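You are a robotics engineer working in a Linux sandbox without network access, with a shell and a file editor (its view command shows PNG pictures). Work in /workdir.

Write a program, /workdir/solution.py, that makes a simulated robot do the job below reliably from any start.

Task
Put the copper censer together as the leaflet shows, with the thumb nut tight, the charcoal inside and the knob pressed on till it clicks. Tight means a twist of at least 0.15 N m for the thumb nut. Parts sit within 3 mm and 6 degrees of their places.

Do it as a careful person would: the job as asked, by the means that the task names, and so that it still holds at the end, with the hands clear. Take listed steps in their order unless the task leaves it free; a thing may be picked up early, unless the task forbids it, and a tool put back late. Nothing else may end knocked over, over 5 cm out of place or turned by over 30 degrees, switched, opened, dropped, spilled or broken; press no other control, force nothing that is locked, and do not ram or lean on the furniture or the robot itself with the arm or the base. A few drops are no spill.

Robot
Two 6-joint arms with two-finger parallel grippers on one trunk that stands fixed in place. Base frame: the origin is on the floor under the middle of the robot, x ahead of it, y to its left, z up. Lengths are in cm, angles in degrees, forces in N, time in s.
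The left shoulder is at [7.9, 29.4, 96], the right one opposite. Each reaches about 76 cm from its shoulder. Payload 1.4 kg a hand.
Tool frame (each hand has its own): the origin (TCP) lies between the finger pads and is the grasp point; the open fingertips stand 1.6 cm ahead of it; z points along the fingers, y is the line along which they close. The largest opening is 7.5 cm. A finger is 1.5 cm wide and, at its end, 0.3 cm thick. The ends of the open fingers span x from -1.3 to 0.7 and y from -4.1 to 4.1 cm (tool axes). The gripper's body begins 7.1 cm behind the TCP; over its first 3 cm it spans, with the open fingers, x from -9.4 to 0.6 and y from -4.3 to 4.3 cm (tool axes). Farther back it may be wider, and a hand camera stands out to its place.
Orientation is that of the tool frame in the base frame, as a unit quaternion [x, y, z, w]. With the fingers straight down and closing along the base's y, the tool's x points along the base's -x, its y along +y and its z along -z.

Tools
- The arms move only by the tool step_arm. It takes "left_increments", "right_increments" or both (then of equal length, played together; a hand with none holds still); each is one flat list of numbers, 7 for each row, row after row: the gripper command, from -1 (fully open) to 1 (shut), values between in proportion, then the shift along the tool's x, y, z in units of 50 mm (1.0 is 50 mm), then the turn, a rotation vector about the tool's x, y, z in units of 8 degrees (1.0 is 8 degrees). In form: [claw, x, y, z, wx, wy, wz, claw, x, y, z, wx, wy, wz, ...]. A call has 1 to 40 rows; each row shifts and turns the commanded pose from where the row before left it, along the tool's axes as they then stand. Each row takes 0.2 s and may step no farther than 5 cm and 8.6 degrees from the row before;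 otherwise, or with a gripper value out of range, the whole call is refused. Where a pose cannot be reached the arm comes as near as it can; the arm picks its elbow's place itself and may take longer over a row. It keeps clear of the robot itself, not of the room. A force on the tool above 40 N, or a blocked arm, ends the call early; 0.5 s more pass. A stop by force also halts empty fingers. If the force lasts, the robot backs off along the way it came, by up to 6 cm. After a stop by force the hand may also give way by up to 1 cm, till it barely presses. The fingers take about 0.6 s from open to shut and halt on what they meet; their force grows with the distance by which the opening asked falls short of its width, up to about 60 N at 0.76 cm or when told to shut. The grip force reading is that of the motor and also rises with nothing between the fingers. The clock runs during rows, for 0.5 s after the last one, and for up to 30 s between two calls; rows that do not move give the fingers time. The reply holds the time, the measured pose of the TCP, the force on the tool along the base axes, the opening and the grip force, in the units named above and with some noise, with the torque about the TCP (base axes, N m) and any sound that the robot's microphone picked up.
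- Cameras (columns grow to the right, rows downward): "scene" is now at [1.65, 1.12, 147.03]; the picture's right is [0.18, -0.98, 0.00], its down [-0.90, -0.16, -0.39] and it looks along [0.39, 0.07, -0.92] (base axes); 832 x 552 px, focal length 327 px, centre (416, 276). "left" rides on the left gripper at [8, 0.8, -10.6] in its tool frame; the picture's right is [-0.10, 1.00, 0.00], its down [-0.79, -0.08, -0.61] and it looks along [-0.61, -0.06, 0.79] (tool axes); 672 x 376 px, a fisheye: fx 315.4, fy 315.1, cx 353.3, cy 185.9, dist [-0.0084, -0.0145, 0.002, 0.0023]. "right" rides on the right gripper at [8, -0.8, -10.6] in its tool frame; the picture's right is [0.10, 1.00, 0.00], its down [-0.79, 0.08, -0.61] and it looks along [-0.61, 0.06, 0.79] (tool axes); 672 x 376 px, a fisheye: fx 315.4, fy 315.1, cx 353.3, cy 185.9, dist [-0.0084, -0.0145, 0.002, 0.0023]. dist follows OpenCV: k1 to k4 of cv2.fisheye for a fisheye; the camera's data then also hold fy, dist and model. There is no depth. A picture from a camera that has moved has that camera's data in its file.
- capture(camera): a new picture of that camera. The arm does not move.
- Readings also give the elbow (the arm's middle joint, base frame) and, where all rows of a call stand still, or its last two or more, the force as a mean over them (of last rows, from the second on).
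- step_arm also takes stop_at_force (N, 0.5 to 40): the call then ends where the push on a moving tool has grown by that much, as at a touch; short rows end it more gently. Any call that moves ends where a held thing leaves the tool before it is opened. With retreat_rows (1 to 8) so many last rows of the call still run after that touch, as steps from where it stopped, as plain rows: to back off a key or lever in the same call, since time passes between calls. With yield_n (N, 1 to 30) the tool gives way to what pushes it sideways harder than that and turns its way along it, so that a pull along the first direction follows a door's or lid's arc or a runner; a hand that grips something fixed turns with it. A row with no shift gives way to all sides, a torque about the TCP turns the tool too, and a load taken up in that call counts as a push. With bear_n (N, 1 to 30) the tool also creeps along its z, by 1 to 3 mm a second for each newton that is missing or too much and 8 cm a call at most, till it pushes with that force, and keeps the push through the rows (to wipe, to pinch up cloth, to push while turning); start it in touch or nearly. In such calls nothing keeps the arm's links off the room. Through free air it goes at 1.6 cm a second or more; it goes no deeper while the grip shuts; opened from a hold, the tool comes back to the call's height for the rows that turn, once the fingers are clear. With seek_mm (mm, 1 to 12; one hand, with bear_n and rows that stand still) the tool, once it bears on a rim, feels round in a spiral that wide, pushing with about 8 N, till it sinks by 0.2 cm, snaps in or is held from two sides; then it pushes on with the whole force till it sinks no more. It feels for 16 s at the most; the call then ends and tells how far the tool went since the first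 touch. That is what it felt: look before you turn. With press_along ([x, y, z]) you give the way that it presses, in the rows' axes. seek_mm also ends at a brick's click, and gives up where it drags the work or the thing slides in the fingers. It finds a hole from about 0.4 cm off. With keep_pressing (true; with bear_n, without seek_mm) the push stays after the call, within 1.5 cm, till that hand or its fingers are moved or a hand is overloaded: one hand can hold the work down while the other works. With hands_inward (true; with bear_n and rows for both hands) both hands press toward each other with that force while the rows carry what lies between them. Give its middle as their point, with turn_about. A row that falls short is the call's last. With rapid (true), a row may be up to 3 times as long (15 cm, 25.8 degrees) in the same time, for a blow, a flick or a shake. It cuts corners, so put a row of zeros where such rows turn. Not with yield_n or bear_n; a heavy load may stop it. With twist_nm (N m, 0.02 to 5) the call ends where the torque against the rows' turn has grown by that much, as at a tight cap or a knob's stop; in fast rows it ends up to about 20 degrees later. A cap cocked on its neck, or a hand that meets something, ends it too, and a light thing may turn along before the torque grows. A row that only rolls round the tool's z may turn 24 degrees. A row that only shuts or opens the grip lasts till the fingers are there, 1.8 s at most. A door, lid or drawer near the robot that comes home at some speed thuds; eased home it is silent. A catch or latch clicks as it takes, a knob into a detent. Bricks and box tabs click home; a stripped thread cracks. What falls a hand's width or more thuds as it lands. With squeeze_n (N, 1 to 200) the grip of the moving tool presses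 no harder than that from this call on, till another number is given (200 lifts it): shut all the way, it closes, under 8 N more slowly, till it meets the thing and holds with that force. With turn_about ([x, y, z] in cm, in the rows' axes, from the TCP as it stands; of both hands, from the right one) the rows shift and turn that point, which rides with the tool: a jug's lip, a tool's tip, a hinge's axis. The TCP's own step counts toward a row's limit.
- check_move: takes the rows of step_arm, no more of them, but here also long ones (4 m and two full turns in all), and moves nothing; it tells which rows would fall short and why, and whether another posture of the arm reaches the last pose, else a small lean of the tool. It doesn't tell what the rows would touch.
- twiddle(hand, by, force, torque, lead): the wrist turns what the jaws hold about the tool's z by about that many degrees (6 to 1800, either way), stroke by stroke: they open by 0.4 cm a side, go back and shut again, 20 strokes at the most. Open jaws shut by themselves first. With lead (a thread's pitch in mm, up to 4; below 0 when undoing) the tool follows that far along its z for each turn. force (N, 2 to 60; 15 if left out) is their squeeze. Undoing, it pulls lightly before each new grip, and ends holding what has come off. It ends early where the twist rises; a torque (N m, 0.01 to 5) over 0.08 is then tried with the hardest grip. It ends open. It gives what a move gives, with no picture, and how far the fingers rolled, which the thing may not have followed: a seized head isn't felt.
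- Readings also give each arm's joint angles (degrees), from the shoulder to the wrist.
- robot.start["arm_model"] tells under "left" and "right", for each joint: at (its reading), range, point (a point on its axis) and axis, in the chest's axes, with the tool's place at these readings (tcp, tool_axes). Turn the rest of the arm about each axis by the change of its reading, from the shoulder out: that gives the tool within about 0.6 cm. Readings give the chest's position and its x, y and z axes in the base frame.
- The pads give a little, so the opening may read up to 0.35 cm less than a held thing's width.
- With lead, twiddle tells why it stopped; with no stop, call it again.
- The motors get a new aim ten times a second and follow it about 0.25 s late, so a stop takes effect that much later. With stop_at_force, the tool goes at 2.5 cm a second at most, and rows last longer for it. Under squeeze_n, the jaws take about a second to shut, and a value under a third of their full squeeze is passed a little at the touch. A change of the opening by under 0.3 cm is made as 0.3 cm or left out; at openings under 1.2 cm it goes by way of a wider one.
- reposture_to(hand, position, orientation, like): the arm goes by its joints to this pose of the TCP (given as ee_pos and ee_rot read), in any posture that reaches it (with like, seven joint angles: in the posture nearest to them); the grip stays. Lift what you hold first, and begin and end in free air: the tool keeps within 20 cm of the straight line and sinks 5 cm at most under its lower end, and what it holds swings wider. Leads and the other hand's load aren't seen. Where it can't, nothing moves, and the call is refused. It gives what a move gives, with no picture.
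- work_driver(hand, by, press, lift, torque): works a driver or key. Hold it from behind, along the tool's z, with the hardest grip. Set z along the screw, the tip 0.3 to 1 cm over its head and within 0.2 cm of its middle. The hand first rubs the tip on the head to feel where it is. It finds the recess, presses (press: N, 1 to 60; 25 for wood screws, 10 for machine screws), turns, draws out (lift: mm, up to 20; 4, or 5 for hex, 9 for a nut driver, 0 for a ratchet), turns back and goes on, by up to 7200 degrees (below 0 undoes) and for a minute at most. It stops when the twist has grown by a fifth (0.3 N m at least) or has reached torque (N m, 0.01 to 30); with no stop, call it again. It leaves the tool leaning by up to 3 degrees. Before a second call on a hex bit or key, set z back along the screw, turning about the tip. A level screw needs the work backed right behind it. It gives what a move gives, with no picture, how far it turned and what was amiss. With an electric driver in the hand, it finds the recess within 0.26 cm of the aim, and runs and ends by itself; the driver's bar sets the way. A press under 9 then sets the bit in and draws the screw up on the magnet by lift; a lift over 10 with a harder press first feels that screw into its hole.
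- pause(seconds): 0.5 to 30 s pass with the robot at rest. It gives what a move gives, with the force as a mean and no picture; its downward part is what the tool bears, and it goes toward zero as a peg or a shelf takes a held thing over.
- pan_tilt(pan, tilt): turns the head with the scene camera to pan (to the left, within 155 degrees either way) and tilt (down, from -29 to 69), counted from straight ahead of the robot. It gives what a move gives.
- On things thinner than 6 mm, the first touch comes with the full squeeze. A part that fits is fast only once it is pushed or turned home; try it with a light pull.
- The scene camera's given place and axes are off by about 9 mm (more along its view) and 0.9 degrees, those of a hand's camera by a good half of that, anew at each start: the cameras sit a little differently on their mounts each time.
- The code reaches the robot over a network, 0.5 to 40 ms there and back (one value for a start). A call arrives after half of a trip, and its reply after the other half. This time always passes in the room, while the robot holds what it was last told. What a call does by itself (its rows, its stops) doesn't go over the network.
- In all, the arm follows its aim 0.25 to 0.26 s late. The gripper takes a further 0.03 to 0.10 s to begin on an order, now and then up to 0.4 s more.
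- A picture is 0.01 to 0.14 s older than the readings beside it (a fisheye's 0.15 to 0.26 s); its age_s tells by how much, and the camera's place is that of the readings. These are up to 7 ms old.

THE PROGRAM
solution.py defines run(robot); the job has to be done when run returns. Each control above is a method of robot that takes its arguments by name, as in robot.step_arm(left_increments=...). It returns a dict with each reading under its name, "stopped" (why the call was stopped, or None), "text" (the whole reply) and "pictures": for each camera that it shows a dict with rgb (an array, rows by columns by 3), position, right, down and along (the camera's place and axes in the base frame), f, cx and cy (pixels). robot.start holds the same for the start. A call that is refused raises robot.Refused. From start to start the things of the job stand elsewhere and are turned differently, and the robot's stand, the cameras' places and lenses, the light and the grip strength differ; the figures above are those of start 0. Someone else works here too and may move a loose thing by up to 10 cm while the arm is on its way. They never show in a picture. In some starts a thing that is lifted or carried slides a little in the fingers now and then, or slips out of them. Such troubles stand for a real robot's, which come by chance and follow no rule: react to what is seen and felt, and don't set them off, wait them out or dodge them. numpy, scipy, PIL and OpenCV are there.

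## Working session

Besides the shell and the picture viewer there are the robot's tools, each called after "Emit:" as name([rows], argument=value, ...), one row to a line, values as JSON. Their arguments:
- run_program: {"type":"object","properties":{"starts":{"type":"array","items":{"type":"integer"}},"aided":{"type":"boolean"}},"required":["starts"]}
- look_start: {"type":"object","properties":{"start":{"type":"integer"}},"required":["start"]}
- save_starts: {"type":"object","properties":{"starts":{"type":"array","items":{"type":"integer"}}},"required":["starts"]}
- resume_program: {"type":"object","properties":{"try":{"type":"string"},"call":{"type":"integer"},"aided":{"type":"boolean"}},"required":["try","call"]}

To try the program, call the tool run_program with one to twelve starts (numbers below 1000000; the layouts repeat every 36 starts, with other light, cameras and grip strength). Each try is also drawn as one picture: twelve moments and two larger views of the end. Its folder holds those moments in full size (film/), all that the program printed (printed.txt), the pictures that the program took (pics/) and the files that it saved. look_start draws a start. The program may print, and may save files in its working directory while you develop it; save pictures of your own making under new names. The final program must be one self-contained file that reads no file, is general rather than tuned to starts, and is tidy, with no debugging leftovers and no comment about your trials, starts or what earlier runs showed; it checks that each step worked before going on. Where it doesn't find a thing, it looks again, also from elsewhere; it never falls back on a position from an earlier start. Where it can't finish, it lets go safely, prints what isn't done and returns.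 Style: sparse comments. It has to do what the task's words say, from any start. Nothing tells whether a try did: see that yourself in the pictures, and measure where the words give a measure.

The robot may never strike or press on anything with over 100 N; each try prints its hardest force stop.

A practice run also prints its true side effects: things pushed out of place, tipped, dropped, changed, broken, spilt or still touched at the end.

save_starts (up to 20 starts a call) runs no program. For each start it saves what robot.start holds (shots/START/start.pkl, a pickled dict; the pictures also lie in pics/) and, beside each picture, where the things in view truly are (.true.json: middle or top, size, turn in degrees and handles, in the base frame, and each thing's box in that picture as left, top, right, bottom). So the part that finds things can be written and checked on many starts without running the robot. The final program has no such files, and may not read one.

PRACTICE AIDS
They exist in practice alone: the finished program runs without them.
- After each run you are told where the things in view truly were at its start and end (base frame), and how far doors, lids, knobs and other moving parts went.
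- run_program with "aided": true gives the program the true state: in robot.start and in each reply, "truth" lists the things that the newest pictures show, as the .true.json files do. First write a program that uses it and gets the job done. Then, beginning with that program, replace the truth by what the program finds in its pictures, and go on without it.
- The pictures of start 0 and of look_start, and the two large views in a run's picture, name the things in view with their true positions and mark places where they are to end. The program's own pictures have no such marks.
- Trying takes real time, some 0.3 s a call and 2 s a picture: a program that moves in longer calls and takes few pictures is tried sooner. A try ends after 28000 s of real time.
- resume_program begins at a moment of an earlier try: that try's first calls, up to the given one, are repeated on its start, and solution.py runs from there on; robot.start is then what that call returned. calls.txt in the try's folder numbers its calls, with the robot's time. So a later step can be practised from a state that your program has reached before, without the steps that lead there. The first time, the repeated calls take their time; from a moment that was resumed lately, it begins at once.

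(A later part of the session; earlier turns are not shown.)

```bash
cd /workdir; ls; wc -l dev/{head,motion,vision,shapes,seats,sight,fingers,survey,bench,plan,hands,right,task,main}.py
```

```text
build.sh
dev
dev_ctx10
dev_ctx5
dev_ctx6
dev_ctx7
dev_ctx8
dev_ctx9
final.py
final_v1.py
ov.sh
ov2.sh
pics
runs
seg.sh
sh2.sh
shots
show.sh
solution.py
start0
     8 dev/head.py
   362 dev/motion.py
   191 dev/vision.py
    25 dev/shapes.py
    19 dev/seats.py
   185 dev/sight.py
    49 dev/fingers.py
    86 dev/survey.py
   178 dev/bench.py
   251 dev/plan.py
   259 dev/hands.py
   106 dev/right.py
   402 dev/task.py
    17 dev/main.py
  2138 total
```

```bash
cd /workdir; cat dev/task.py dev/main.py
```

```text
class Builder(Righter):
    """Puts the censer together."""

    def make_room(self, site):
        """Bring the foot to the site, and move each part that the censer would bar."""
        for _ in range(8):
            moves = self.clearing_moves(site)[1]
            if not moves:
                break
            self.shift_part(*moves[0])
            if moves[0][0].name == 'foot':
                site = self.seat('foot')

    def place_foot(self):
        self.check_table()
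        site = self.choose_site()
        dbg('site', site)
        self.make_room(site)
        if np.linalg.norm(site - self.seat('foot')) > 2:
            raise Trouble('the foot is not where both hands can work on it')

    def fetch(self, name):
        """Take a part up for the censer, if need be by way of a place on the table, or with more lean."""
        part, self.leeway = self.parts[name], 0
        self.check_table()
        self.make_room(self.seat('foot'))
        for _ in range(8):
            route = self.next_move(part, self.seat('foot'), self.others(part))
            if route and route.end[2] > TABLE + 1:
                part.route = route
                self.pick(part, route)
                return
            move = (part, route) if route else self.leeway and self.unblocking_move(part, self.seat('foot'))
            if move:
                self.shift_part(*move)
            else:
                self.leeway = min(self.leeway + 5, 12)
        raise Trouble(f'there is no way to bring the {NAMES[name]} to the censer')

    def hover(self, arm, base, z, yaw):
        """Hold the part a little above the level z, over the axis of the part `base`."""
        top = max(part.top() for part in self.groups()[0])
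        if np.linalg.norm((arm.held().at - base.at)[:2]) > 1.2 or arm.held().at[2] < z:
            self.travel(arm, *self.holding_pose(arm, np.r_[base.at[:2], max(z + 4.0, top + 2.0)], yaw))
            self.sight(arm, base)
        for _ in range(3):
            arm.go(*self.within_reach(arm, *self.holding_pose(arm, np.r_[base.at[:2], z + 1.5], yaw)), step=0.6)
            self.sight(arm, base)
            miss = arm.held().at - np.r_[base.at[:2], z + 1.5]
            dbg('   over', miss)
            if abs(miss[2]) < 0.7 and np.linalg.norm(miss[:2]) < 0.7:
                break

    def touch_down(self, arm, base, z, offset):
        arm.nudge(arm.hold.at, np.r_[base.at[:2] + offset, z], 0.06, 4)
        arm.dip(arm.hold.at, z - 0.7)

    def back_off(self, arm, base, z, yaw):
        arm.dip(arm.hold.at, z + 1.2)
        self.sight(arm, base)
        p, R = self.within_reach(arm, *self.holding_pose(arm, np.r_[base.at[:2], z + 1.5], yaw))
        if np.linalg.norm(turn_of(R @ arm.R.T)) > np.radians(3):
            arm.go(p, R)
            self.sight(arm, base)

    def peck(self, arm, base, z, yaw, test):
        """Set the held part down at the level z, each time where it most likely goes in, till the test says so."""
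        steps = np.arange(-20, 21) * 0.025
        grid = np.stack(np.meshgrid(steps, steps), -1)
        ways = attitude(arm.heading(base.at), 0)[:2, :2]
        odds = np.exp(-0.5 * ((grid @ ways / (0.2, 0.11)) ** 2).sum(-1))
        self.hover(arm, base, z, yaw)
        for _ in range(14):
            offset = grid.reshape(-1, 2)[cv2.GaussianBlur(odds, (0, 0), 3).argmax()]
            self.touch_down(arm, base, z, offset)
            tried = (arm.held().at - base.at)[:2]
            dbg('   peck', offset @ ways, '->', tried @ ways, round(arm.held().at[2] - z, 2))
            if test(arm, base, z):
                return
            odds *= 1 - 0.85 * np.exp(-(np.linalg.norm(grid - tried, axis=-1) / 0.13) ** 4)
            self.back_off(arm, base, z, yaw)
        raise Trouble(f'the {NAMES[arm.load.name]} does not go on')

    def miss(self, arm, base, z):
        """Look how far the held part is from the level z on the axis of `base`: sideways and upward."""
        self.sight(arm, base)
        miss = arm.held().at - np.r_[base.at[:2], z]
        dbg('   MISS', miss, tell(arm.load.name, base.name))
        return np.linalg.norm(miss[:2]), miss[2]

    def sunk(self, arm, base, z):
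        """Tell whether the held part has gone in below the level z; a stir helps it off a chamfer."""
        depth = DEPTHS.get(arm.load.name, 0.4)
        if arm.held().at[2] > z - 0.4:
            arm.stir(1.0, 1.8)
            dbg('   stirred', arm.held().at - np.r_[base.at[:2], z])
        if arm.held().at[2] > z - depth:
            return False
        aside, above = self.miss(arm, base, z)
        return above < -depth and aside < (0.6 if above < -0.4 else 0.25)

    def caught(self, arm, base, z):
        """Turn the nut on the rod's tip; a light pull then tells whether the thread has taken it."""
        arm.stir(1.0, 1.8)
        arm.follow(arm.orbit(arm.held().at, STROKE, arm.p, arm.R, -0.15), False)
        return self.held_back(arm)

    def held_back(self, arm):
        level = arm.held().at[2]
        arm.dip(arm.hold.at, level + 1.0)
        dbg('   pull', level - TABLE - ROD, arm.held().at[2] - level)
        return arm.held().at[2] < level + 0.55

    def offset_seen(self, arm, part):
        """How far a part on the censer is from its place and how much it tilts; None where the picture is unclear."""
        self.sight(arm, self.parts['foot'], part if part.shape.mark else None)
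        part.at = self.seat(part.name)
        if part.shape.mark:
            contrast, seen = find_mark(arm.view, part, 1.0)
            dbg('   mark', contrast, seen.at - part.at)
            if part.name == 'disc':
                contrast, seen = max((contrast, seen), find_propped(arm.view, self.parts['pan']), key=lambda f: f[0])
            clear = contrast > part.shape.mark.contrast
        else:
            seen, share = fit_body(arm.view, part, self.others(part), 0.3, 4, (10, 6, 4, 3, 2, 2))
            dbg('   share', share, seen.at - part.at)
            clear = share > 0.35
        return (seen.middle() - part.middle(), seen.tilt()) if clear else None

    def sits(self, arm, part, slack=0.0):
        """Look at a part on the censer, if need be also from lower down, and tell whether it is in its place."""
        part.at, views = self.seat(part.name), []
        for again in (False, True):
            if again:
                p = np.r_[part.at[:2], max(part.top() + 4.5, arm.p[2])] + 3 * attitude(arm.yaw(), 0)[:, 0]
                arm.go(*self.within_reach(arm, p, attitude(arm.yaw(), max(arm.route.lean + 5, 28))))
            view = self.offset_seen(arm, part)
            dbg('   SITS', part.name, view, tell(part.name, 'bowl' if SEATS[part.name] > 8 else 'foot'))
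            if view:
                views.append(view)
                shift, tilt = (np.mean(v, 0) for v in zip(*views))
                miss = max(np.linalg.norm(shift), np.linalg.norm((part.at + shift - self.support(part).at)[:2]))
                if part.name in THREADED or miss < SLACK[part.name] + slack and tilt < 4.5:
                    part.at = part.at + shift * bool(part.shape.mark)
                    return True
        if not views:
            part.fitted, part.lost = False, True
            raise Trouble(f'the {NAMES[part.name]} is not on the censer')
        part.at = part.at + shift
        return False

    def support(self, part):
        return self.parts[SUPPORTS.get(part.name, 'foot')]

    def release(self, arm):
        part = arm.load
        self.leave(part)
        self.let_go(arm, GRIPS[part.name].release)
        self.withdraw(arm, part)

    def resume(self, part):
        """Fetch a part; or, if it is on the censer already, bring the empty hand back over it."""
        if not part.fitted:
            self.fetch(part.name)
            return part.route
        route, arm = part.route, part.route.arm
        arm.claw, arm.route = 1 - 2 * GRIPS[part.name].opening / FULL_OPEN, route
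        p, R = grasp_pose(part.name, part.at, route.end_yaw, route.lean, route.side)
        self.travel(arm, np.r_[p[:2], max(other.top() for other in self.groups()[0]) + 3.5], R)
        return route

    def fit(self, name, insert):
        """Fetch a part, put it on and let go; it is gripped anew for as long as it does not sit right."""
        part = self.parts[name]
        route = self.resume(part)
        for attempt in range(5):
            meant = None
            if route.arm.load:
                insert(route.arm, route.end_yaw)
                meant = route.arm.held().at - self.seat(name)
                self.release(route.arm)
            if name == 'disc' and not self.sits(route.arm, self.parts['pan'], 0.05):
                self.fit('pan', insert)
                route, meant = self.resume(part), None
            if self.sits(route.arm, part, 0.015 * attempt):
                return
            if meant is not None:
                part.stray = np.clip(0.6 * (part.at - self.seat(name) - meant)[:2], -0.2, 0.2)
            self.pick(part, route._replace(yaw=route.end_yaw))
        raise Trouble(f'the {NAMES[name]} does not sit right')

    def thread(self, arm, yaw):
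        name, foot = arm.load.name, self.parts['foot']
        self.peck(arm, foot, TABLE + ROD, yaw, self.sunk)
        arm.grip(0, GRIPS[name].squeeze / 4)
        self.lower(arm, self.seat(name), yaw)
        self.miss(arm, foot, TABLE + SEATS[name])

    def set_in(self, arm, yaw):
        """Bring the pan or the charcoal to just over its seat, with the fingertips clear of the pan's rim."""
        part, bowl = arm.load, self.parts['bowl']
        z, offset, force = TABLE + SEATS[part.name], np.zeros(3), 2.5
        self.hover(arm, bowl, z, yaw)
        for attempt in range(12):
            goal = (self.support(part).at - bowl.at)[:2] / 2 - part.stray
            gap = max(0.25, PAN_RIM + 0.45 - arm.spot(TIP)[2] + arm.held().at[2])
            arm.nudge(arm.hold.at, np.r_[bowl.at[:2] + goal, z + gap] + offset, 0.05, 4)
            arm.dip(arm.hold.at, z + gap + offset[2], force)
            self.sight(arm, bowl)
            miss = arm.held().middle()[:2] - bowl.at[:2] - goal
            above, clear = arm.held().at[2] - z - gap, arm.spot(TIP)[2] - z - PAN_RIM
            dbg('   SET', offset, '->', miss, 'gap', round(gap, 2), round(above, 2), tell(part.name, 'bowl'), 'clear', round(clear, 2))
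            if clear > 0.2 and above < 0.35 and np.linalg.norm(miss) < 0.1 + 0.012 * attempt:
                return
            offset = np.clip(offset - np.r_[0.4 * miss, 0.6 * above], (-0.3, -0.3, 0), (0.3, 0.3, 0.5))
            force = min(force + 1.5 * (above > 0.45), 7)
            if above < 0.7:
                arm.dip(arm.hold.at, z + 1.2 + offset[2])
        raise Trouble(f'the {NAMES[part.name]} does not come to the middle')

    def cover(self, arm, yaw):
        self.peck(arm, self.parts['bowl'], self.parts['bowl'].top(), yaw, self.sunk)

    def clicked(self):
        return 'snap' in self.link.heard or 'click' in self.link.heard

    def press_home(self, arm):
        """Press the held knob ever harder till it clicks."""
        for force in (10, 16, 16, 22):
            if not self.clicked():
                arm.press(arm.hold.at, force)
                dbg('   press', force, arm.held().at - self.seat('knob'))
            if not self.clicked() and force == 16:
                arm.stir(0.6, 1.2)
        arm.press(arm.hold.at, 10)
        arm.press(arm.hold.at, 1)

    def fit_knob(self):
        """Put the knob on the lid's peg and press; till it clicks, it is gripped anew, which sets it straight."""
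        knob, lid = self.parts['knob'], self.parts['lid']
        if knob.fitted and self.clicked():
            return
        route, self.link.heard = self.resume(knob), ''
        arm = route.arm
        if arm.load:
            self.peck(arm, lid, lid.top(), route.end_yaw, self.sunk)
        for _ in range(4):
            if not arm.load:
                self.sits(arm, knob)
                self.grasp(knob, route._replace(yaw=route.end_yaw))
            self.press_home(arm)
            self.release(arm)
            if self.clicked():
                dbg('KNOB', tell('knob', 'lid'))
                return
        raise Trouble('the knob does not click')

    def start_nut(self):
        nut = self.parts['nut']
        if not nut.fitted:
            self.fetch('nut')
            self.peck(nut.route.arm, self.parts['foot'], TABLE + ROD, nut.route.end_yaw, self.caught)
            self.let_go(nut.route.arm, GRIPS['nut'].release)
            self.leave(nut)

    def stroke(self, arm, angle, force, look):
        """Roll back, grip the nut and turn it by `angle`, pressing down with `force`; gives the twist at the end."""
        nut, grip = self.parts['nut'], GRIPS['nut']
        pose = grasp_pose('nut', nut.at - UP * 0.1, arm.yaw(), grip.lean, 0)
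        arm.follow(arm.orbit(nut.at, STROKE - angle, *pose))
        if look:
            self.sight(arm, nut)
        arm.place(PAD, nut.at + UP * (grip.height - 0.1), 0.25, 0.25)
        dbg('   pad', arm.spot(PAD) - nut.at)
        arm.grip(0, grip.squeeze, 5)
        if abs(arm.width - grip.width) > 0.3:
            raise Trouble('the fingers missed the thumb nut')
        if force:
            arm.press(PAD, force)
        begun = arm.roll()
        arm.follow(arm.orbit(nut.at, STROKE, arm.p, arm.R, -0.12, 4 if force else 8), False, force)
        twist = self.link.state[arm.name + '_ft_torque'][2]
        nut.at[2] = max(nut.at[2] - PITCH * (arm.roll() - begun) / 360, TABLE + SEATS['nut'])
        dbg('   stroke', force, round(arm.roll() - begun), 'twist', twist, 'lag', (arm.aim - arm.q - arm.sag)[5].round(2), tell('nut', 'foot') if look else '')
        arm.press(PAD, 0)
        arm.grip(TURNING_WIDTH, rows=3)
        return twist

    def holds_twist(self, arm, idle):
        """The foot would spin before the nut is tight, so these short strokes press it onto the table."""
        good = 0
        for force in (12, 12, 18, 18):
            twist = self.stroke(arm, 55, force, True) - idle
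            good += twist > TIGHT + 0.08
            if good == 2 or twist < 0.08:
                break
        return good == 2

    def tighten(self):
        nut, lean = self.parts['nut'], GRIPS['nut'].lean
        far = {arm: np.linalg.norm(nut.at[:2] - arm.base) for arm in self.arms}
        arm = min(self.arms, key=lambda arm: np.linalg.norm(arm.p - nut.at))
        if np.linalg.norm(arm.p - nut.at) < 4 and far[arm] > max(45, min(far.values()) + 1.5):
            self.withdraw(arm, nut)
        if np.linalg.norm(arm.p - nut.at) > 3:
            arm = min(far, key=far.get)
            arm.claw = 1 - 2 * TURNING_WIDTH / FULL_OPEN
            self.travel(arm, *grasp_pose('nut', nut.at + UP * 4, arm.heading(nut.at), lean, 0))
            self.sight(arm, nut)
            arm.go(*grasp_pose('nut', nut.at, arm.heading(nut.at), lean, 0), step=0.7)
        for stroke in range(22):
            near = nut.at[2] < TABLE + SEATS['nut'] + 0.2
            twist = self.stroke(arm, 2 * STROKE, 0, near or stroke % 2 == 0)
            idle = np.median(self.twists or [0.08])
            if not near:
                self.twists.append(twist)
            if (twist > idle + 0.06 or nut.at[2] == TABLE + SEATS['nut']) and self.holds_twist(arm, idle):
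                nut.at = self.seat('nut')
                self.withdraw(arm, nut)
                dbg('TIGHT', tell('nut', 'foot'))
                return
        raise Trouble('the thumb nut does not get tight')

    def engaged(self, arm):
        """Tell whether the held part is on the rod or has clicked, so that it must not be carried off."""
        name, (*aside, above) = arm.load.name, arm.held().at - self.seat('foot')
        if np.hypot(*aside) > 1:
            return False
        if name == 'nut':
            return above < ROD + 0.3 and self.held_back(arm)
        return self.clicked() if name == 'knob' else name in THREADED and above < ROD - 0.5

    def free_hands(self):
        for arm in self.arms:
            if not arm.load:
                arm.press(PAD, 0)
                arm.grip(np.clip(arm.width + 1.2, 2.5, FULL_OPEN), rows=4)
            elif self.engaged(arm):
                self.release(arm)

    def recover(self):
        """Free the hands, look for everything anew and stand up what has fallen."""
        self.free_hands()
        missing = self.survey()
        for part in missing:
            if part.route and np.linalg.norm((part.at - self.seat('foot'))[:2]) < 4 and not self.parts['foot'].lost:
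                self.leave(part)
        require([part for part in missing if part.lost])
        for arm in self.arms:
            if arm.load:
                arm.load.fallen = arm.load.name in LIES
                self.put_aside(arm)
        for part in self.standing():
            if part.fallen:
                self.set_upright(part)

    def persist(self, step, *arguments):
        for self.retries in range(ATTEMPTS):
            try:
                if self.retries:
                    self.recover()
                return step(*arguments)
            except SETBACKS as trouble:
                dbg('RETRY', trouble)
                if self.retries == ATTEMPTS - 1:
                    raise
                print(f'Looking again: {trouble}.')

    def set_down(self, arm):
        """Put the held part on a free place; failing that, lower it where it is till it rests, and open."""
        try:
            if arm.load:
                self.put_aside(arm)
        except SETBACKS:
            if arm.load:
                arm.dip(PAD, TABLE)
                self.let_go(arm, 0.6)

    def stand_back(self, finished):
        """End with empty hands, clear of everything."""
        moves = [] if finished else [(self.free_hands,)]
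        moves += [(self.set_down, arm) for arm in self.arms] + [(self.park, arm) for arm in self.arms]
        for move, *arguments in moves:
            try:
                move(*arguments)
            except SETBACKS as trouble:
                print(f'While standing back: {trouble}.')

    def steps(self):
        return [('find the parts', self.get_bearings),
                ('stand the foot within reach', self.place_foot),
                ('put the stem on the rod', self.fit, 'stem', self.thread),
                ('put the ash dish on the rod', self.fit, 'dish', self.thread),
                ('put the bowl on the rod', self.fit, 'bowl', self.thread),
                ('start the thumb nut', self.start_nut),
                ('tighten the thumb nut', self.tighten),
                ('stand the fire pan in the bowl', self.fit, 'pan', self.set_in),
                ('lay the charcoal on the pan', self.fit, 'disc', self.set_in),
                ('put the lid on', self.fit, 'lid', self.cover),
                ('press the knob on', self.fit_knob)]


def run(robot):
    builder = Builder(robot)
    left = builder.steps()
    try:
        while left:
            dbg('STEP', left[0][0], round(time.process_time()))
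            builder.persist(*left[0][1:])
            left.pop(0)
    except SETBACKS as trouble:
        dbg('TROUBLE', trouble)
        print(f'Stopped: {trouble}.')
    builder.stand_back(finished=not left)
    print('Not done: ' + '; '.join(step[0] for step in left) + '.' if left else 'The censer is put together.')
    dbg('DONE', round(time.process_time()))
    savelog()
```

```bash
cd /workdir; cat dev/head.py dev/seats.py dev/shapes.py dev/survey.py dev/bench.py
```

```text
"""Put the copper censer together: foot, stem, ash dish, bowl, thumb nut, fire pan, charcoal, lid, knob.

Every part is a solid of revolution. The scene camera finds the parts; the hands' cameras then fit their outlines,
which also gives each hand's true pose and the seat of a part in the fingers. Each step is checked by sight, touch
or sound; after any trouble the table is surveyed anew and the step is taken up again.

Lengths are in cm and forces in N; angles are in degrees, except in rotation vectors.
"""
NAMES = {'foot': 'foot', 'stem': 'stem', 'dish': 'ash dish', 'bowl': 'bowl', 'nut': 'thumb nut', 'pan': 'fire pan',
         'disc': 'charcoal', 'lid': 'lid', 'knob': 'knob'}
BY_SIZE = ('foot', 'lid', 'bowl', 'dish', 'pan', 'stem', 'disc', 'nut', 'knob')

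# The height of each part's underside in the finished censer, in the leaflet's order.
SEATS = {'foot': 0.0, 'stem': 2.4, 'dish': 6.4, 'bowl': 6.67, 'nut': 8.45, 'pan': 8.45, 'disc': 11.22, 'lid': 11.07,
         'knob': 16.68}
SUPPORTS = {'pan': 'bowl', 'disc': 'pan', 'lid': 'bowl', 'knob': 'lid'}
SLACK = {'pan': 0.17, 'disc': 0.19, 'lid': 0.22, 'knob': 0.25}
DEPTHS = {'lid': 0.22, 'knob': 0.35}
THREADED = ('stem', 'dish', 'bowl')
ROD, PAN_RIM = 9.29, 0.5
PITCH, STROKE, TURNING_WIDTH, TIGHT = 0.1, 104, 4.0, 0.15

# The tilts at which a fallen part can come to rest.
LIES = {'stem': (90,), 'dish': (90, 180), 'bowl': (43, 180), 'nut': (90, 180), 'pan': (90, 180), 'disc': (90,),
        'knob': (90,)}
REVERSIBLE = ('stem', 'disc')
ATTEMPTS = 10


# A circle on a black part: a gain (below 0 where its inside is the darker) and the least contrast that shows it.
Mark = namedtuple('Mark', 'height radius gain contrast')
SHAPES = {
    'foot': Shape(('green', [(0, 0), (5.29, 0), (5.59, 0.31), (5.59, 1.56), (4.89, 2.24), (3.6, 2.4), (0.29, 2.4)]),
                  ('brass', [(0.29, 2.4), (0.29, 9.11), (0.19, 9.29), (0, 9.29)]), solid=False),
    'stem': Shape(('wood', [(0.36, 0), (1.39, 0), (1.39, 0.84), (0.98, 1.28), (1.27, 1.87), (1.27, 2.08), (0.98, 2.65),
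                            (1.4, 3.12), (1.4, 3.97), (0.36, 3.97), (0.36, 0)]), creases=[(0.36, 3.97)]),
    'dish': Shape(('brass', [(1, 0), (2.76, 0), (2.8, 1.18), (2.63, 1.18), (2.59, 0.22), (0.31, 0.22), (0.31, 0),
                             (1, 0)])),
    'bowl': Shape(('copper', [(0.28, 0), (1.65, 0), (1.65, 0.3), (1.5, 0.3), (1.5, 1.6), (3.05, 1.6), (4.12, 2.55),
                              (4.66, 3.94), (4.84, 4.96), (4.5, 4.96), (4.41, 3.94), (3.95, 2.75), (2.95, 1.79),
                              (0.28, 1.79), (0.28, 0)]), creases=[(4.5, 4.96), (0.28, 1.79)]),
    'nut': Shape(('brass', [(0.29, 0), (0.93, 0), (0.93, 0.49), (1.37, 0.49), (1.37, 1.25), (1.24, 1.38), (0.29, 1.38),
                            (0.29, 0)]), creases=[(0.29, 1.38)]),
    'pan': Shape(('black', [(0, 2.57), (2.3, 2.57), (2.3, 0), (2.48, 0), (2.47, 3.27), (2.3, 3.27), (2.3, 2.77),
                            (0, 2.77)]), mark=Mark(3.3, 2.3, -4, 0.4)),
    'disc': Shape(('black', [(0, 0), (1.55, 0), (1.64, 0.09), (1.64, 1.19), (1.55, 1.28), (0, 1.28)]),
                  mark=Mark(1.12, 1.63, 8, 0.7)),
    'lid': Shape(('copper', [(0, 0), (4.46, 0), (4.46, 0.56), (4.94, 0.56), (4.94, 0.78), (4.65, 0.78), (4.36, 1.9),
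                             (3.5, 2.98), (2.65, 3.62), (0.84, 4.1)]),
                 ('brass', [(0.84, 4.1), (0.84, 5.57), (0.35, 5.57), (0.35, 6.32), (0.23, 6.47), (0, 6.47)])),
    'knob': Shape(('wood', [(0, 0), (1.01, 0), (1.23, 0.37), (1.23, 1.62), (0.56, 2.42), (0, 2.5)])),
}


def on_level(cam, point, z):
    """Where the ray through a point meets the level z."""
    return cam.at + (point - cam.at) * (z - cam.at[2]) / (point[2] - cam.at[2])


def ring(n):
    angle = np.arange(n) * 2 * np.pi / n
    return np.c_[np.cos(angle), np.sin(angle), 0 * angle]


def table_around(cam, body):
    """The share of the ground round a body that looks like the table."""
    rings = np.stack([np.r_[body.middle()[:2], TABLE] + ring(24) * (body.shape.radius + gap) for gap in (1.2, 2.2)])
    free = np.isinf(body.hit(cam.at, unit(rings.reshape(-1, 3) - cam.at))[0])
    return float(sample(cam.looks['table'], cam.project(rings)).ravel()[free].mean())


def is_known(cam, point, known, leaflet):
    """Tell whether what a picture shows at a point is one of the known bodies, or a drawing on the leaflet."""
    if leaflet is not None and point[0] > leaflet[0] and leaflet[1] - 5 < point[1] < leaflet[2] + 5:
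        return True
    rays = unit(point + 0.5 * ring(3) - cam.at)
    return any(np.isfinite(other.hit(cam.at, rays)[0]).sum() > 1 for other in known)


def find_on_table(cam, group, known, leaflet):
    """How well and where a picture best shows a group of bodies (the first on the table), apart from known things."""
    base = group[0]
    least = 0.75 if base.shape.stuff[0] == 'black' else 0.55 if base.shape.solid else 0.4
    best, half = (least, None), np.mean([b.middle() for b in group], 0) - base.at
    steps = np.arange(-4, 4.1, 0.5)
    tile = np.stack(np.meshgrid(steps, steps, [min(base.shape.height / 2, 2.5)]), -1)[:, :, 0]
    for x in np.arange(25, 78, 7.0):
        for y in np.arange(-56, 57, 7.0):
            at = np.array([x - half[0], y - half[1], base.at[2]])
            uv = cam.project([x, y, TABLE] + tile)
            if (sample(cam.looks[base.shape.stuff[0]], uv) * cam.sees(uv)).sum() < 4:
                continue
            for reach, scales in ((4.0, (1.0,)), (0.8, (0.95, 1.05))):
                score, shift = search(cam, [b.moved(np.eye(3), at - base.at) for b in group], reach, scales=scales)
                at = on_level(cam, at + shift + half, base.at[2] + half[2]) - half
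            if score and score > best[0] and not is_known(cam, at + half, known, leaflet):
                score *= ramp(table_around(cam, Body(base.shape, at, base.up)), 0.1, 0.45)
                best = max(best, (score, at), key=lambda b: b[0])
    return best


def lies(part):
    """The ways in which a part can rest on the table, as headings and tilts."""
    yaws = range(0, 180 if part.name in REVERSIBLE else 360, 30)
    return [(0, 0)] + [(yaw, tilt) for tilt in LIES.get(part.name, ()) for yaw in (yaws if tilt < 180 else [0])]


def in_view(cam, body, others):
    """The share of a body that the picture should show."""
    X = np.vstack([body.middle(), body.middle() + ring(8) * (body.shape.radius + 0.5)])
    uv, far = cam.project(X), np.linalg.norm(X - cam.at, axis=1)
    free = cam.sees(uv, 10) & (sample(cam.hidden, uv[None])[0] < 0.5)
    for other in others:
        free &= other.hit(cam.at, unit(X - cam.at))[0] > far
    return free.mean()


def within(body, other):
    """Tell whether a body would stand inside a larger one."""
    radii = body.shape.radius, other.shape.radius
    return radii[0] < radii[1] and np.linalg.norm(body.middle() - other.middle()) < 0.4 * radii[1] + radii[0] * 1.3


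def find_bounds(cam, parts):
    """The table's front edge (x), the span of y that surely is table, and the leaflet's foot (x, least y, most y)."""
    low = min(part.at[1] - part.shape.radius for part in parts)
    high = max(part.at[1] + part.shape.radius for part in parts)
    xs, ys = np.arange(18, 85, 0.5), np.arange(low - 5, high + 5, 0.5)
    uv = cam.project(np.stack(np.meshgrid(xs, ys, [TABLE], indexing='ij'), -1)[:, :, 0])
    table = sample(cam.looks['table'], uv)[:, np.abs(ys - (low + high) / 2) < 20].mean(1) > 0.8
    front = min([part.at[0] - part.shape.radius for part in parts] + list(xs[table][:1] + 2.0))
    colour = sample(cv2.blur(cam.rgb, (3, 3)), uv) / cam.grey
    paper = (colour.min(2) > 1.05) & (colour[..., 1] > 1.13) & (xs > front + 15)[:, None]
    rows = np.flatnonzero(paper.sum(1) > 40)
    if not len(rows):
        return front, (low, high), (max(part.at[0] + part.shape.radius for part in parts), low, high)
    span = ys[paper[rows[0]:rows[0] + 6].mean(0) > 0.5]
    return front, (low, high), (xs[rows[0]] - 1.0, np.median(span) - 24, np.median(span) + 24)


class Part(Body):
    def __init__(self, name, at, fitted=False, spare=0.0):
        super().__init__(SHAPES[name], at)
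        self.name, self.fitted, self.spare = name, fitted or name == 'foot', spare
        self.doubt, self.stray, self.route = 2.0, np.zeros(2), None
        self.lost = self.missed = self.fallen = False


def grouped(parts):
    """The censer as far as it is built, then each loose part."""
    stack = [part for part in parts if part.fitted]
    return [stack] * bool(stack) + [[part] for part in parts if not part.fitted]


class Bench:
    """What is known of the parts, and the ways of looking at them."""

    def __init__(self, robot):
        self.link = Link(robot)
        self.arms = self.link.arms
        self.parts = {name: Part(name, TABLE * UP) for name in BY_SIZE}
        for part in self.parts.values():
            part.lost = True
        self.scene_shift, self.bounds, self.leeway, self.retries, self.twists = np.zeros(3), None, 0, 0, []

    def standing(self):
        return [self.parts[name] for name in SEATS if not self.parts[name].lost]

    def others(self, part):
        return [other for other in self.standing() if other is not part]

    def groups(self):
        return grouped(self.standing())

    def seat(self, name):
        return np.r_[self.parts['foot'].at[:2], TABLE + SEATS[name]]

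    def leave(self, part):
        """Count a part as being on the censer; the nut is at the top of its thread."""
        part.at, part.up = self.seat(part.name), UP
        part.fitted, part.lost, part.missed = True, False, False
        if part.name == 'nut':
            part.at[2] = TABLE + ROD - 0.22

    def scene(self, tilt=57):
        self.link.call('pan_tilt', pan=0, tilt=tilt)
        cam = Camera(self.link.call('capture', camera='scene')['pictures']['scene'])
        cam.at = cam.at + self.scene_shift
        cam.grey = table_colour(cam)
        cam.looks, cam.hidden = materials(cam, cam.grey), np.zeros(cam.rgb.shape[:2], np.float32)
        return cam

    def picture(self, arm):
        """A picture of the hand's camera, with the tool's pose."""
        arm.rest()
        cam = Camera(self.link.call('capture', camera=arm.name)['pictures'][arm.name])
        p, R, axes, _ = arm.chain(arm.q)
        if arm.mount is None:
            offset, contrast = find_mount(cam, p, R, arm.width)
            if contrast < 0.25:
                raise Trouble(f'the {arm.name} camera does not show its fingers')
            arm.mount = ((cam.at - p) @ R, R.T @ cam.R, offset)
        place, facing, offset = arm.mount
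        R = cam.R @ facing.T
        p, R = cam.at - R @ place + arm.shift, turn(arm.twist @ axes[3:]) @ R
        cam.at, cam.R = p + R @ (place + offset), R @ facing
        if arm.grey is None:
            arm.grey = table_colour(cam)
        cam.looks, cam.hidden = materials(cam, arm.grey), finger_mask(cam, p, R, arm.width)
        return cam, p, R

    def look(self, arm, wanted=None, ignored=None):
        """Fit the hand's true pose, the held part and the places of the parts in view; gives the parts seen."""
        cam, p, R = self.picture(arm)
        gone = np.linalg.norm(arm.p - arm.seen_from)
        arm.doubt = arm.doubt + np.diag(np.r_[[0.05 + 0.008 * gone] * 3, [np.radians(0.3 + 0.025 * gone)] * 3] ** 2)
        arm.seen_from = arm.p
        if arm.load:
            self.check_hold(arm, cam, p, R)
        held = [arm.hold.moved(R, p)] if arm.load else []
        found = []
        for group in filter(None, ([part for part in group if part is not ignored] for group in self.groups())):
            middle = np.mean([part.middle() for part in group], 0)
            far = np.linalg.norm(middle - cam.at)
            if far < 48 and unit(middle - cam.at) @ cam.R[:, 2] > 0.45 and not group[0].missed:
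                blur = np.sqrt(group[0].doubt ** 2 + arm.doubt[0, 0] + arm.doubt[3, 3] * far ** 2)
                reach = np.clip(2.5 * blur, 2.5 if wanted in group else 1.0, 4.5)
                others = [part for part in self.standing() if part not in group] + held
                score, shift = search(cam, group, reach, others, (0.95, 1.0, 1.05) if blur > 0.8 else (1.0,))
                dbg('   search', group[-1].name, score and round(score, 2), shift, round(reach, 1))
                if score and score > (0.5 if group[0].shape.solid else 0.35):
                    found.append((group, middle, shift))
                elif score is not None and score < 0.2 and not group[0].fitted:
                    group[0].missed = in_view(cam, group[0], others) > 0.3 + far / 150
                    dbg('! MISSED' if group[0].missed else '   search hidden', group[0].name)
        seen = self.fit_view(arm, cam, p, found, held)
        arm.view = cam
        dbg_look(self, arm, cam, seen)
        return seen

    def fit_view(self, arm, cam, p, found, held):
        """Least squares for the hand's pose (six numbers) and each found group's place on the table (two each)."""
        n = 6 + 2 * len(found)
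        prior = np.diag(np.r_[np.zeros(6), np.repeat([group[0].doubt ** -2 for group, _, _ in found], 2)])
        prior[:6, :6] = np.linalg.inv(arm.doubt)

        def rows(i, X, G):
            J = np.zeros((len(G), n))
            J[:, :6], J[:, 6 + 2 * i:8 + 2 * i] = -np.c_[G, np.cross(X - p, G)], G[:, :2]
            return J

        H, g = prior.copy(), np.zeros(n)
        for i, (_, middle, shift) in enumerate(found):
            G = Body(None, middle, middle + shift - cam.at).axes().T * [[1], [1], [0.08]]
            G *= cam.f[0] / np.linalg.norm(middle - cam.at) / 1.5
            J = rows(i, middle, G)
            H, g = H + J.T @ J, g + J.T @ G @ shift
        x, at, R, shares = np.linalg.solve(H, g), cam.at, cam.R, []
        for reach in (6, 4, 3, 2, 2, 0):
            cam.at, cam.R = p + x[:3] + turn(x[3:6]) @ (at - p), turn(x[3:6]) @ R
            if not reach:
                break
            bodies = {part: Body(part.shape, part.at, part.up) for part in self.standing()}
            for i, (group, _, _) in enumerate(found):
                for part in group:
                    bodies[part].at[:2] += x[6 + 2 * i:8 + 2 * i]
            front = [body.moved(turn(x[3:6]), p + x[:3] - turn(x[3:6]) @ p) for body in held]
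            H, g, shares = prior.copy(), -prior @ x, []
            for i, (group, _, _) in enumerate(found):
                fits = []
                for part in group:
                    others = [body for other, body in bodies.items() if other is not part] + front
                    X, G, offset, weight, share = evidence(cam, bodies[part], others, reach)
                    J = rows(i, X, G)
                    H, g = H + J.T @ (J * weight[:, None]), g + J.T @ (weight * offset)
                    clash = not part.fitted and any(within(bodies[part], bodies[other]) for other in self.others(part))
                    fits.append((share * (not clash), len(X) + 1e-6))
                shares.append(np.average(*np.array(fits).T[:1], weights=np.array(fits)[:, 1]))
            x = x + np.linalg.solve(H, g)
        dbg('   fit', x[:3], np.degrees(x[3:6]), ' '.join(f'{f[0][-1].name}:{s:.2f}' for f, s in zip(found, shares)))
        if min(shares, default=1) < 0.3:
            cam.at, cam.R = at, R
            return self.fit_view(arm, cam, p, [f for f, s in zip(found, shares) if s > min(shares)], held)
        arm.correct(x[:3], x[3:6])
        arm.doubt = np.linalg.inv(H)[:6, :6]
        for i, (group, _, _) in enumerate(found):
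            for part in group:
                part.at[:2] += x[6 + 2 * i:8 + 2 * i]
                part.doubt = 0.5
        return [part for group, _, _ in found for part in group]

    def check_hold(self, arm, cam, p, R):
        """Fit the held part in the fingers. After the first look, only a clearly better fit counts as a slide."""
        body, others = arm.hold.moved(R, p), self.standing()
        if body.shape.mark and body.at[2] < TABLE + SEATS[arm.load.name] + 3.5 and \
                np.linalg.norm((body.at - self.parts['foot'].at)[:2]) < 5:
            return
        points = max((~match(cam, body, others, 2)[4]).sum(), 15)

        def score(fit):
            return on_edges(*match(cam, fit, others, 2)[2:]) / points

        best, near = body, fit_body(cam, body, others, 0.1, 1.5)[0]
        dbg('   hold', round(score(body), 2), round(score(near), 2), (near.at - body.at) @ R, np.degrees(near.up - body.up) @ R)
        if score(near) > max(score(body) + 0.25 * arm.hold_seen, 0.35):
            best = near
        if score(near) < 0.7:
            pad, (across, closing, _) = p + R @ PAD, R.T
            starts = [body.moved(np.eye(3), search(cam, [body], 1.2, others, (0.95, 1.0, 1.05))[1])]
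            pivots = map(turn, 0.15 * np.array([across, -across, closing, -closing]))
            starts += [body.moved(Q, pad - Q @ pad) for Q in pivots]
            slid = max((fit_body(cam, start, others, 0.6, 8, (10, 7, 5, 3, 2, 2))[0] for start in starts), key=score)
            dbg('   hold again', round(score(slid), 2), (slid.at - body.at) @ R, np.degrees(slid.up - body.up) @ R)
            if score(slid) > max(score(near) + 0.15, 0.55) and np.linalg.norm(slid.middle() - body.middle()) < 1.6:
                best = slid
        arm.hold, arm.hold_seen = best.moved(R.T, -R.T @ p), True
```

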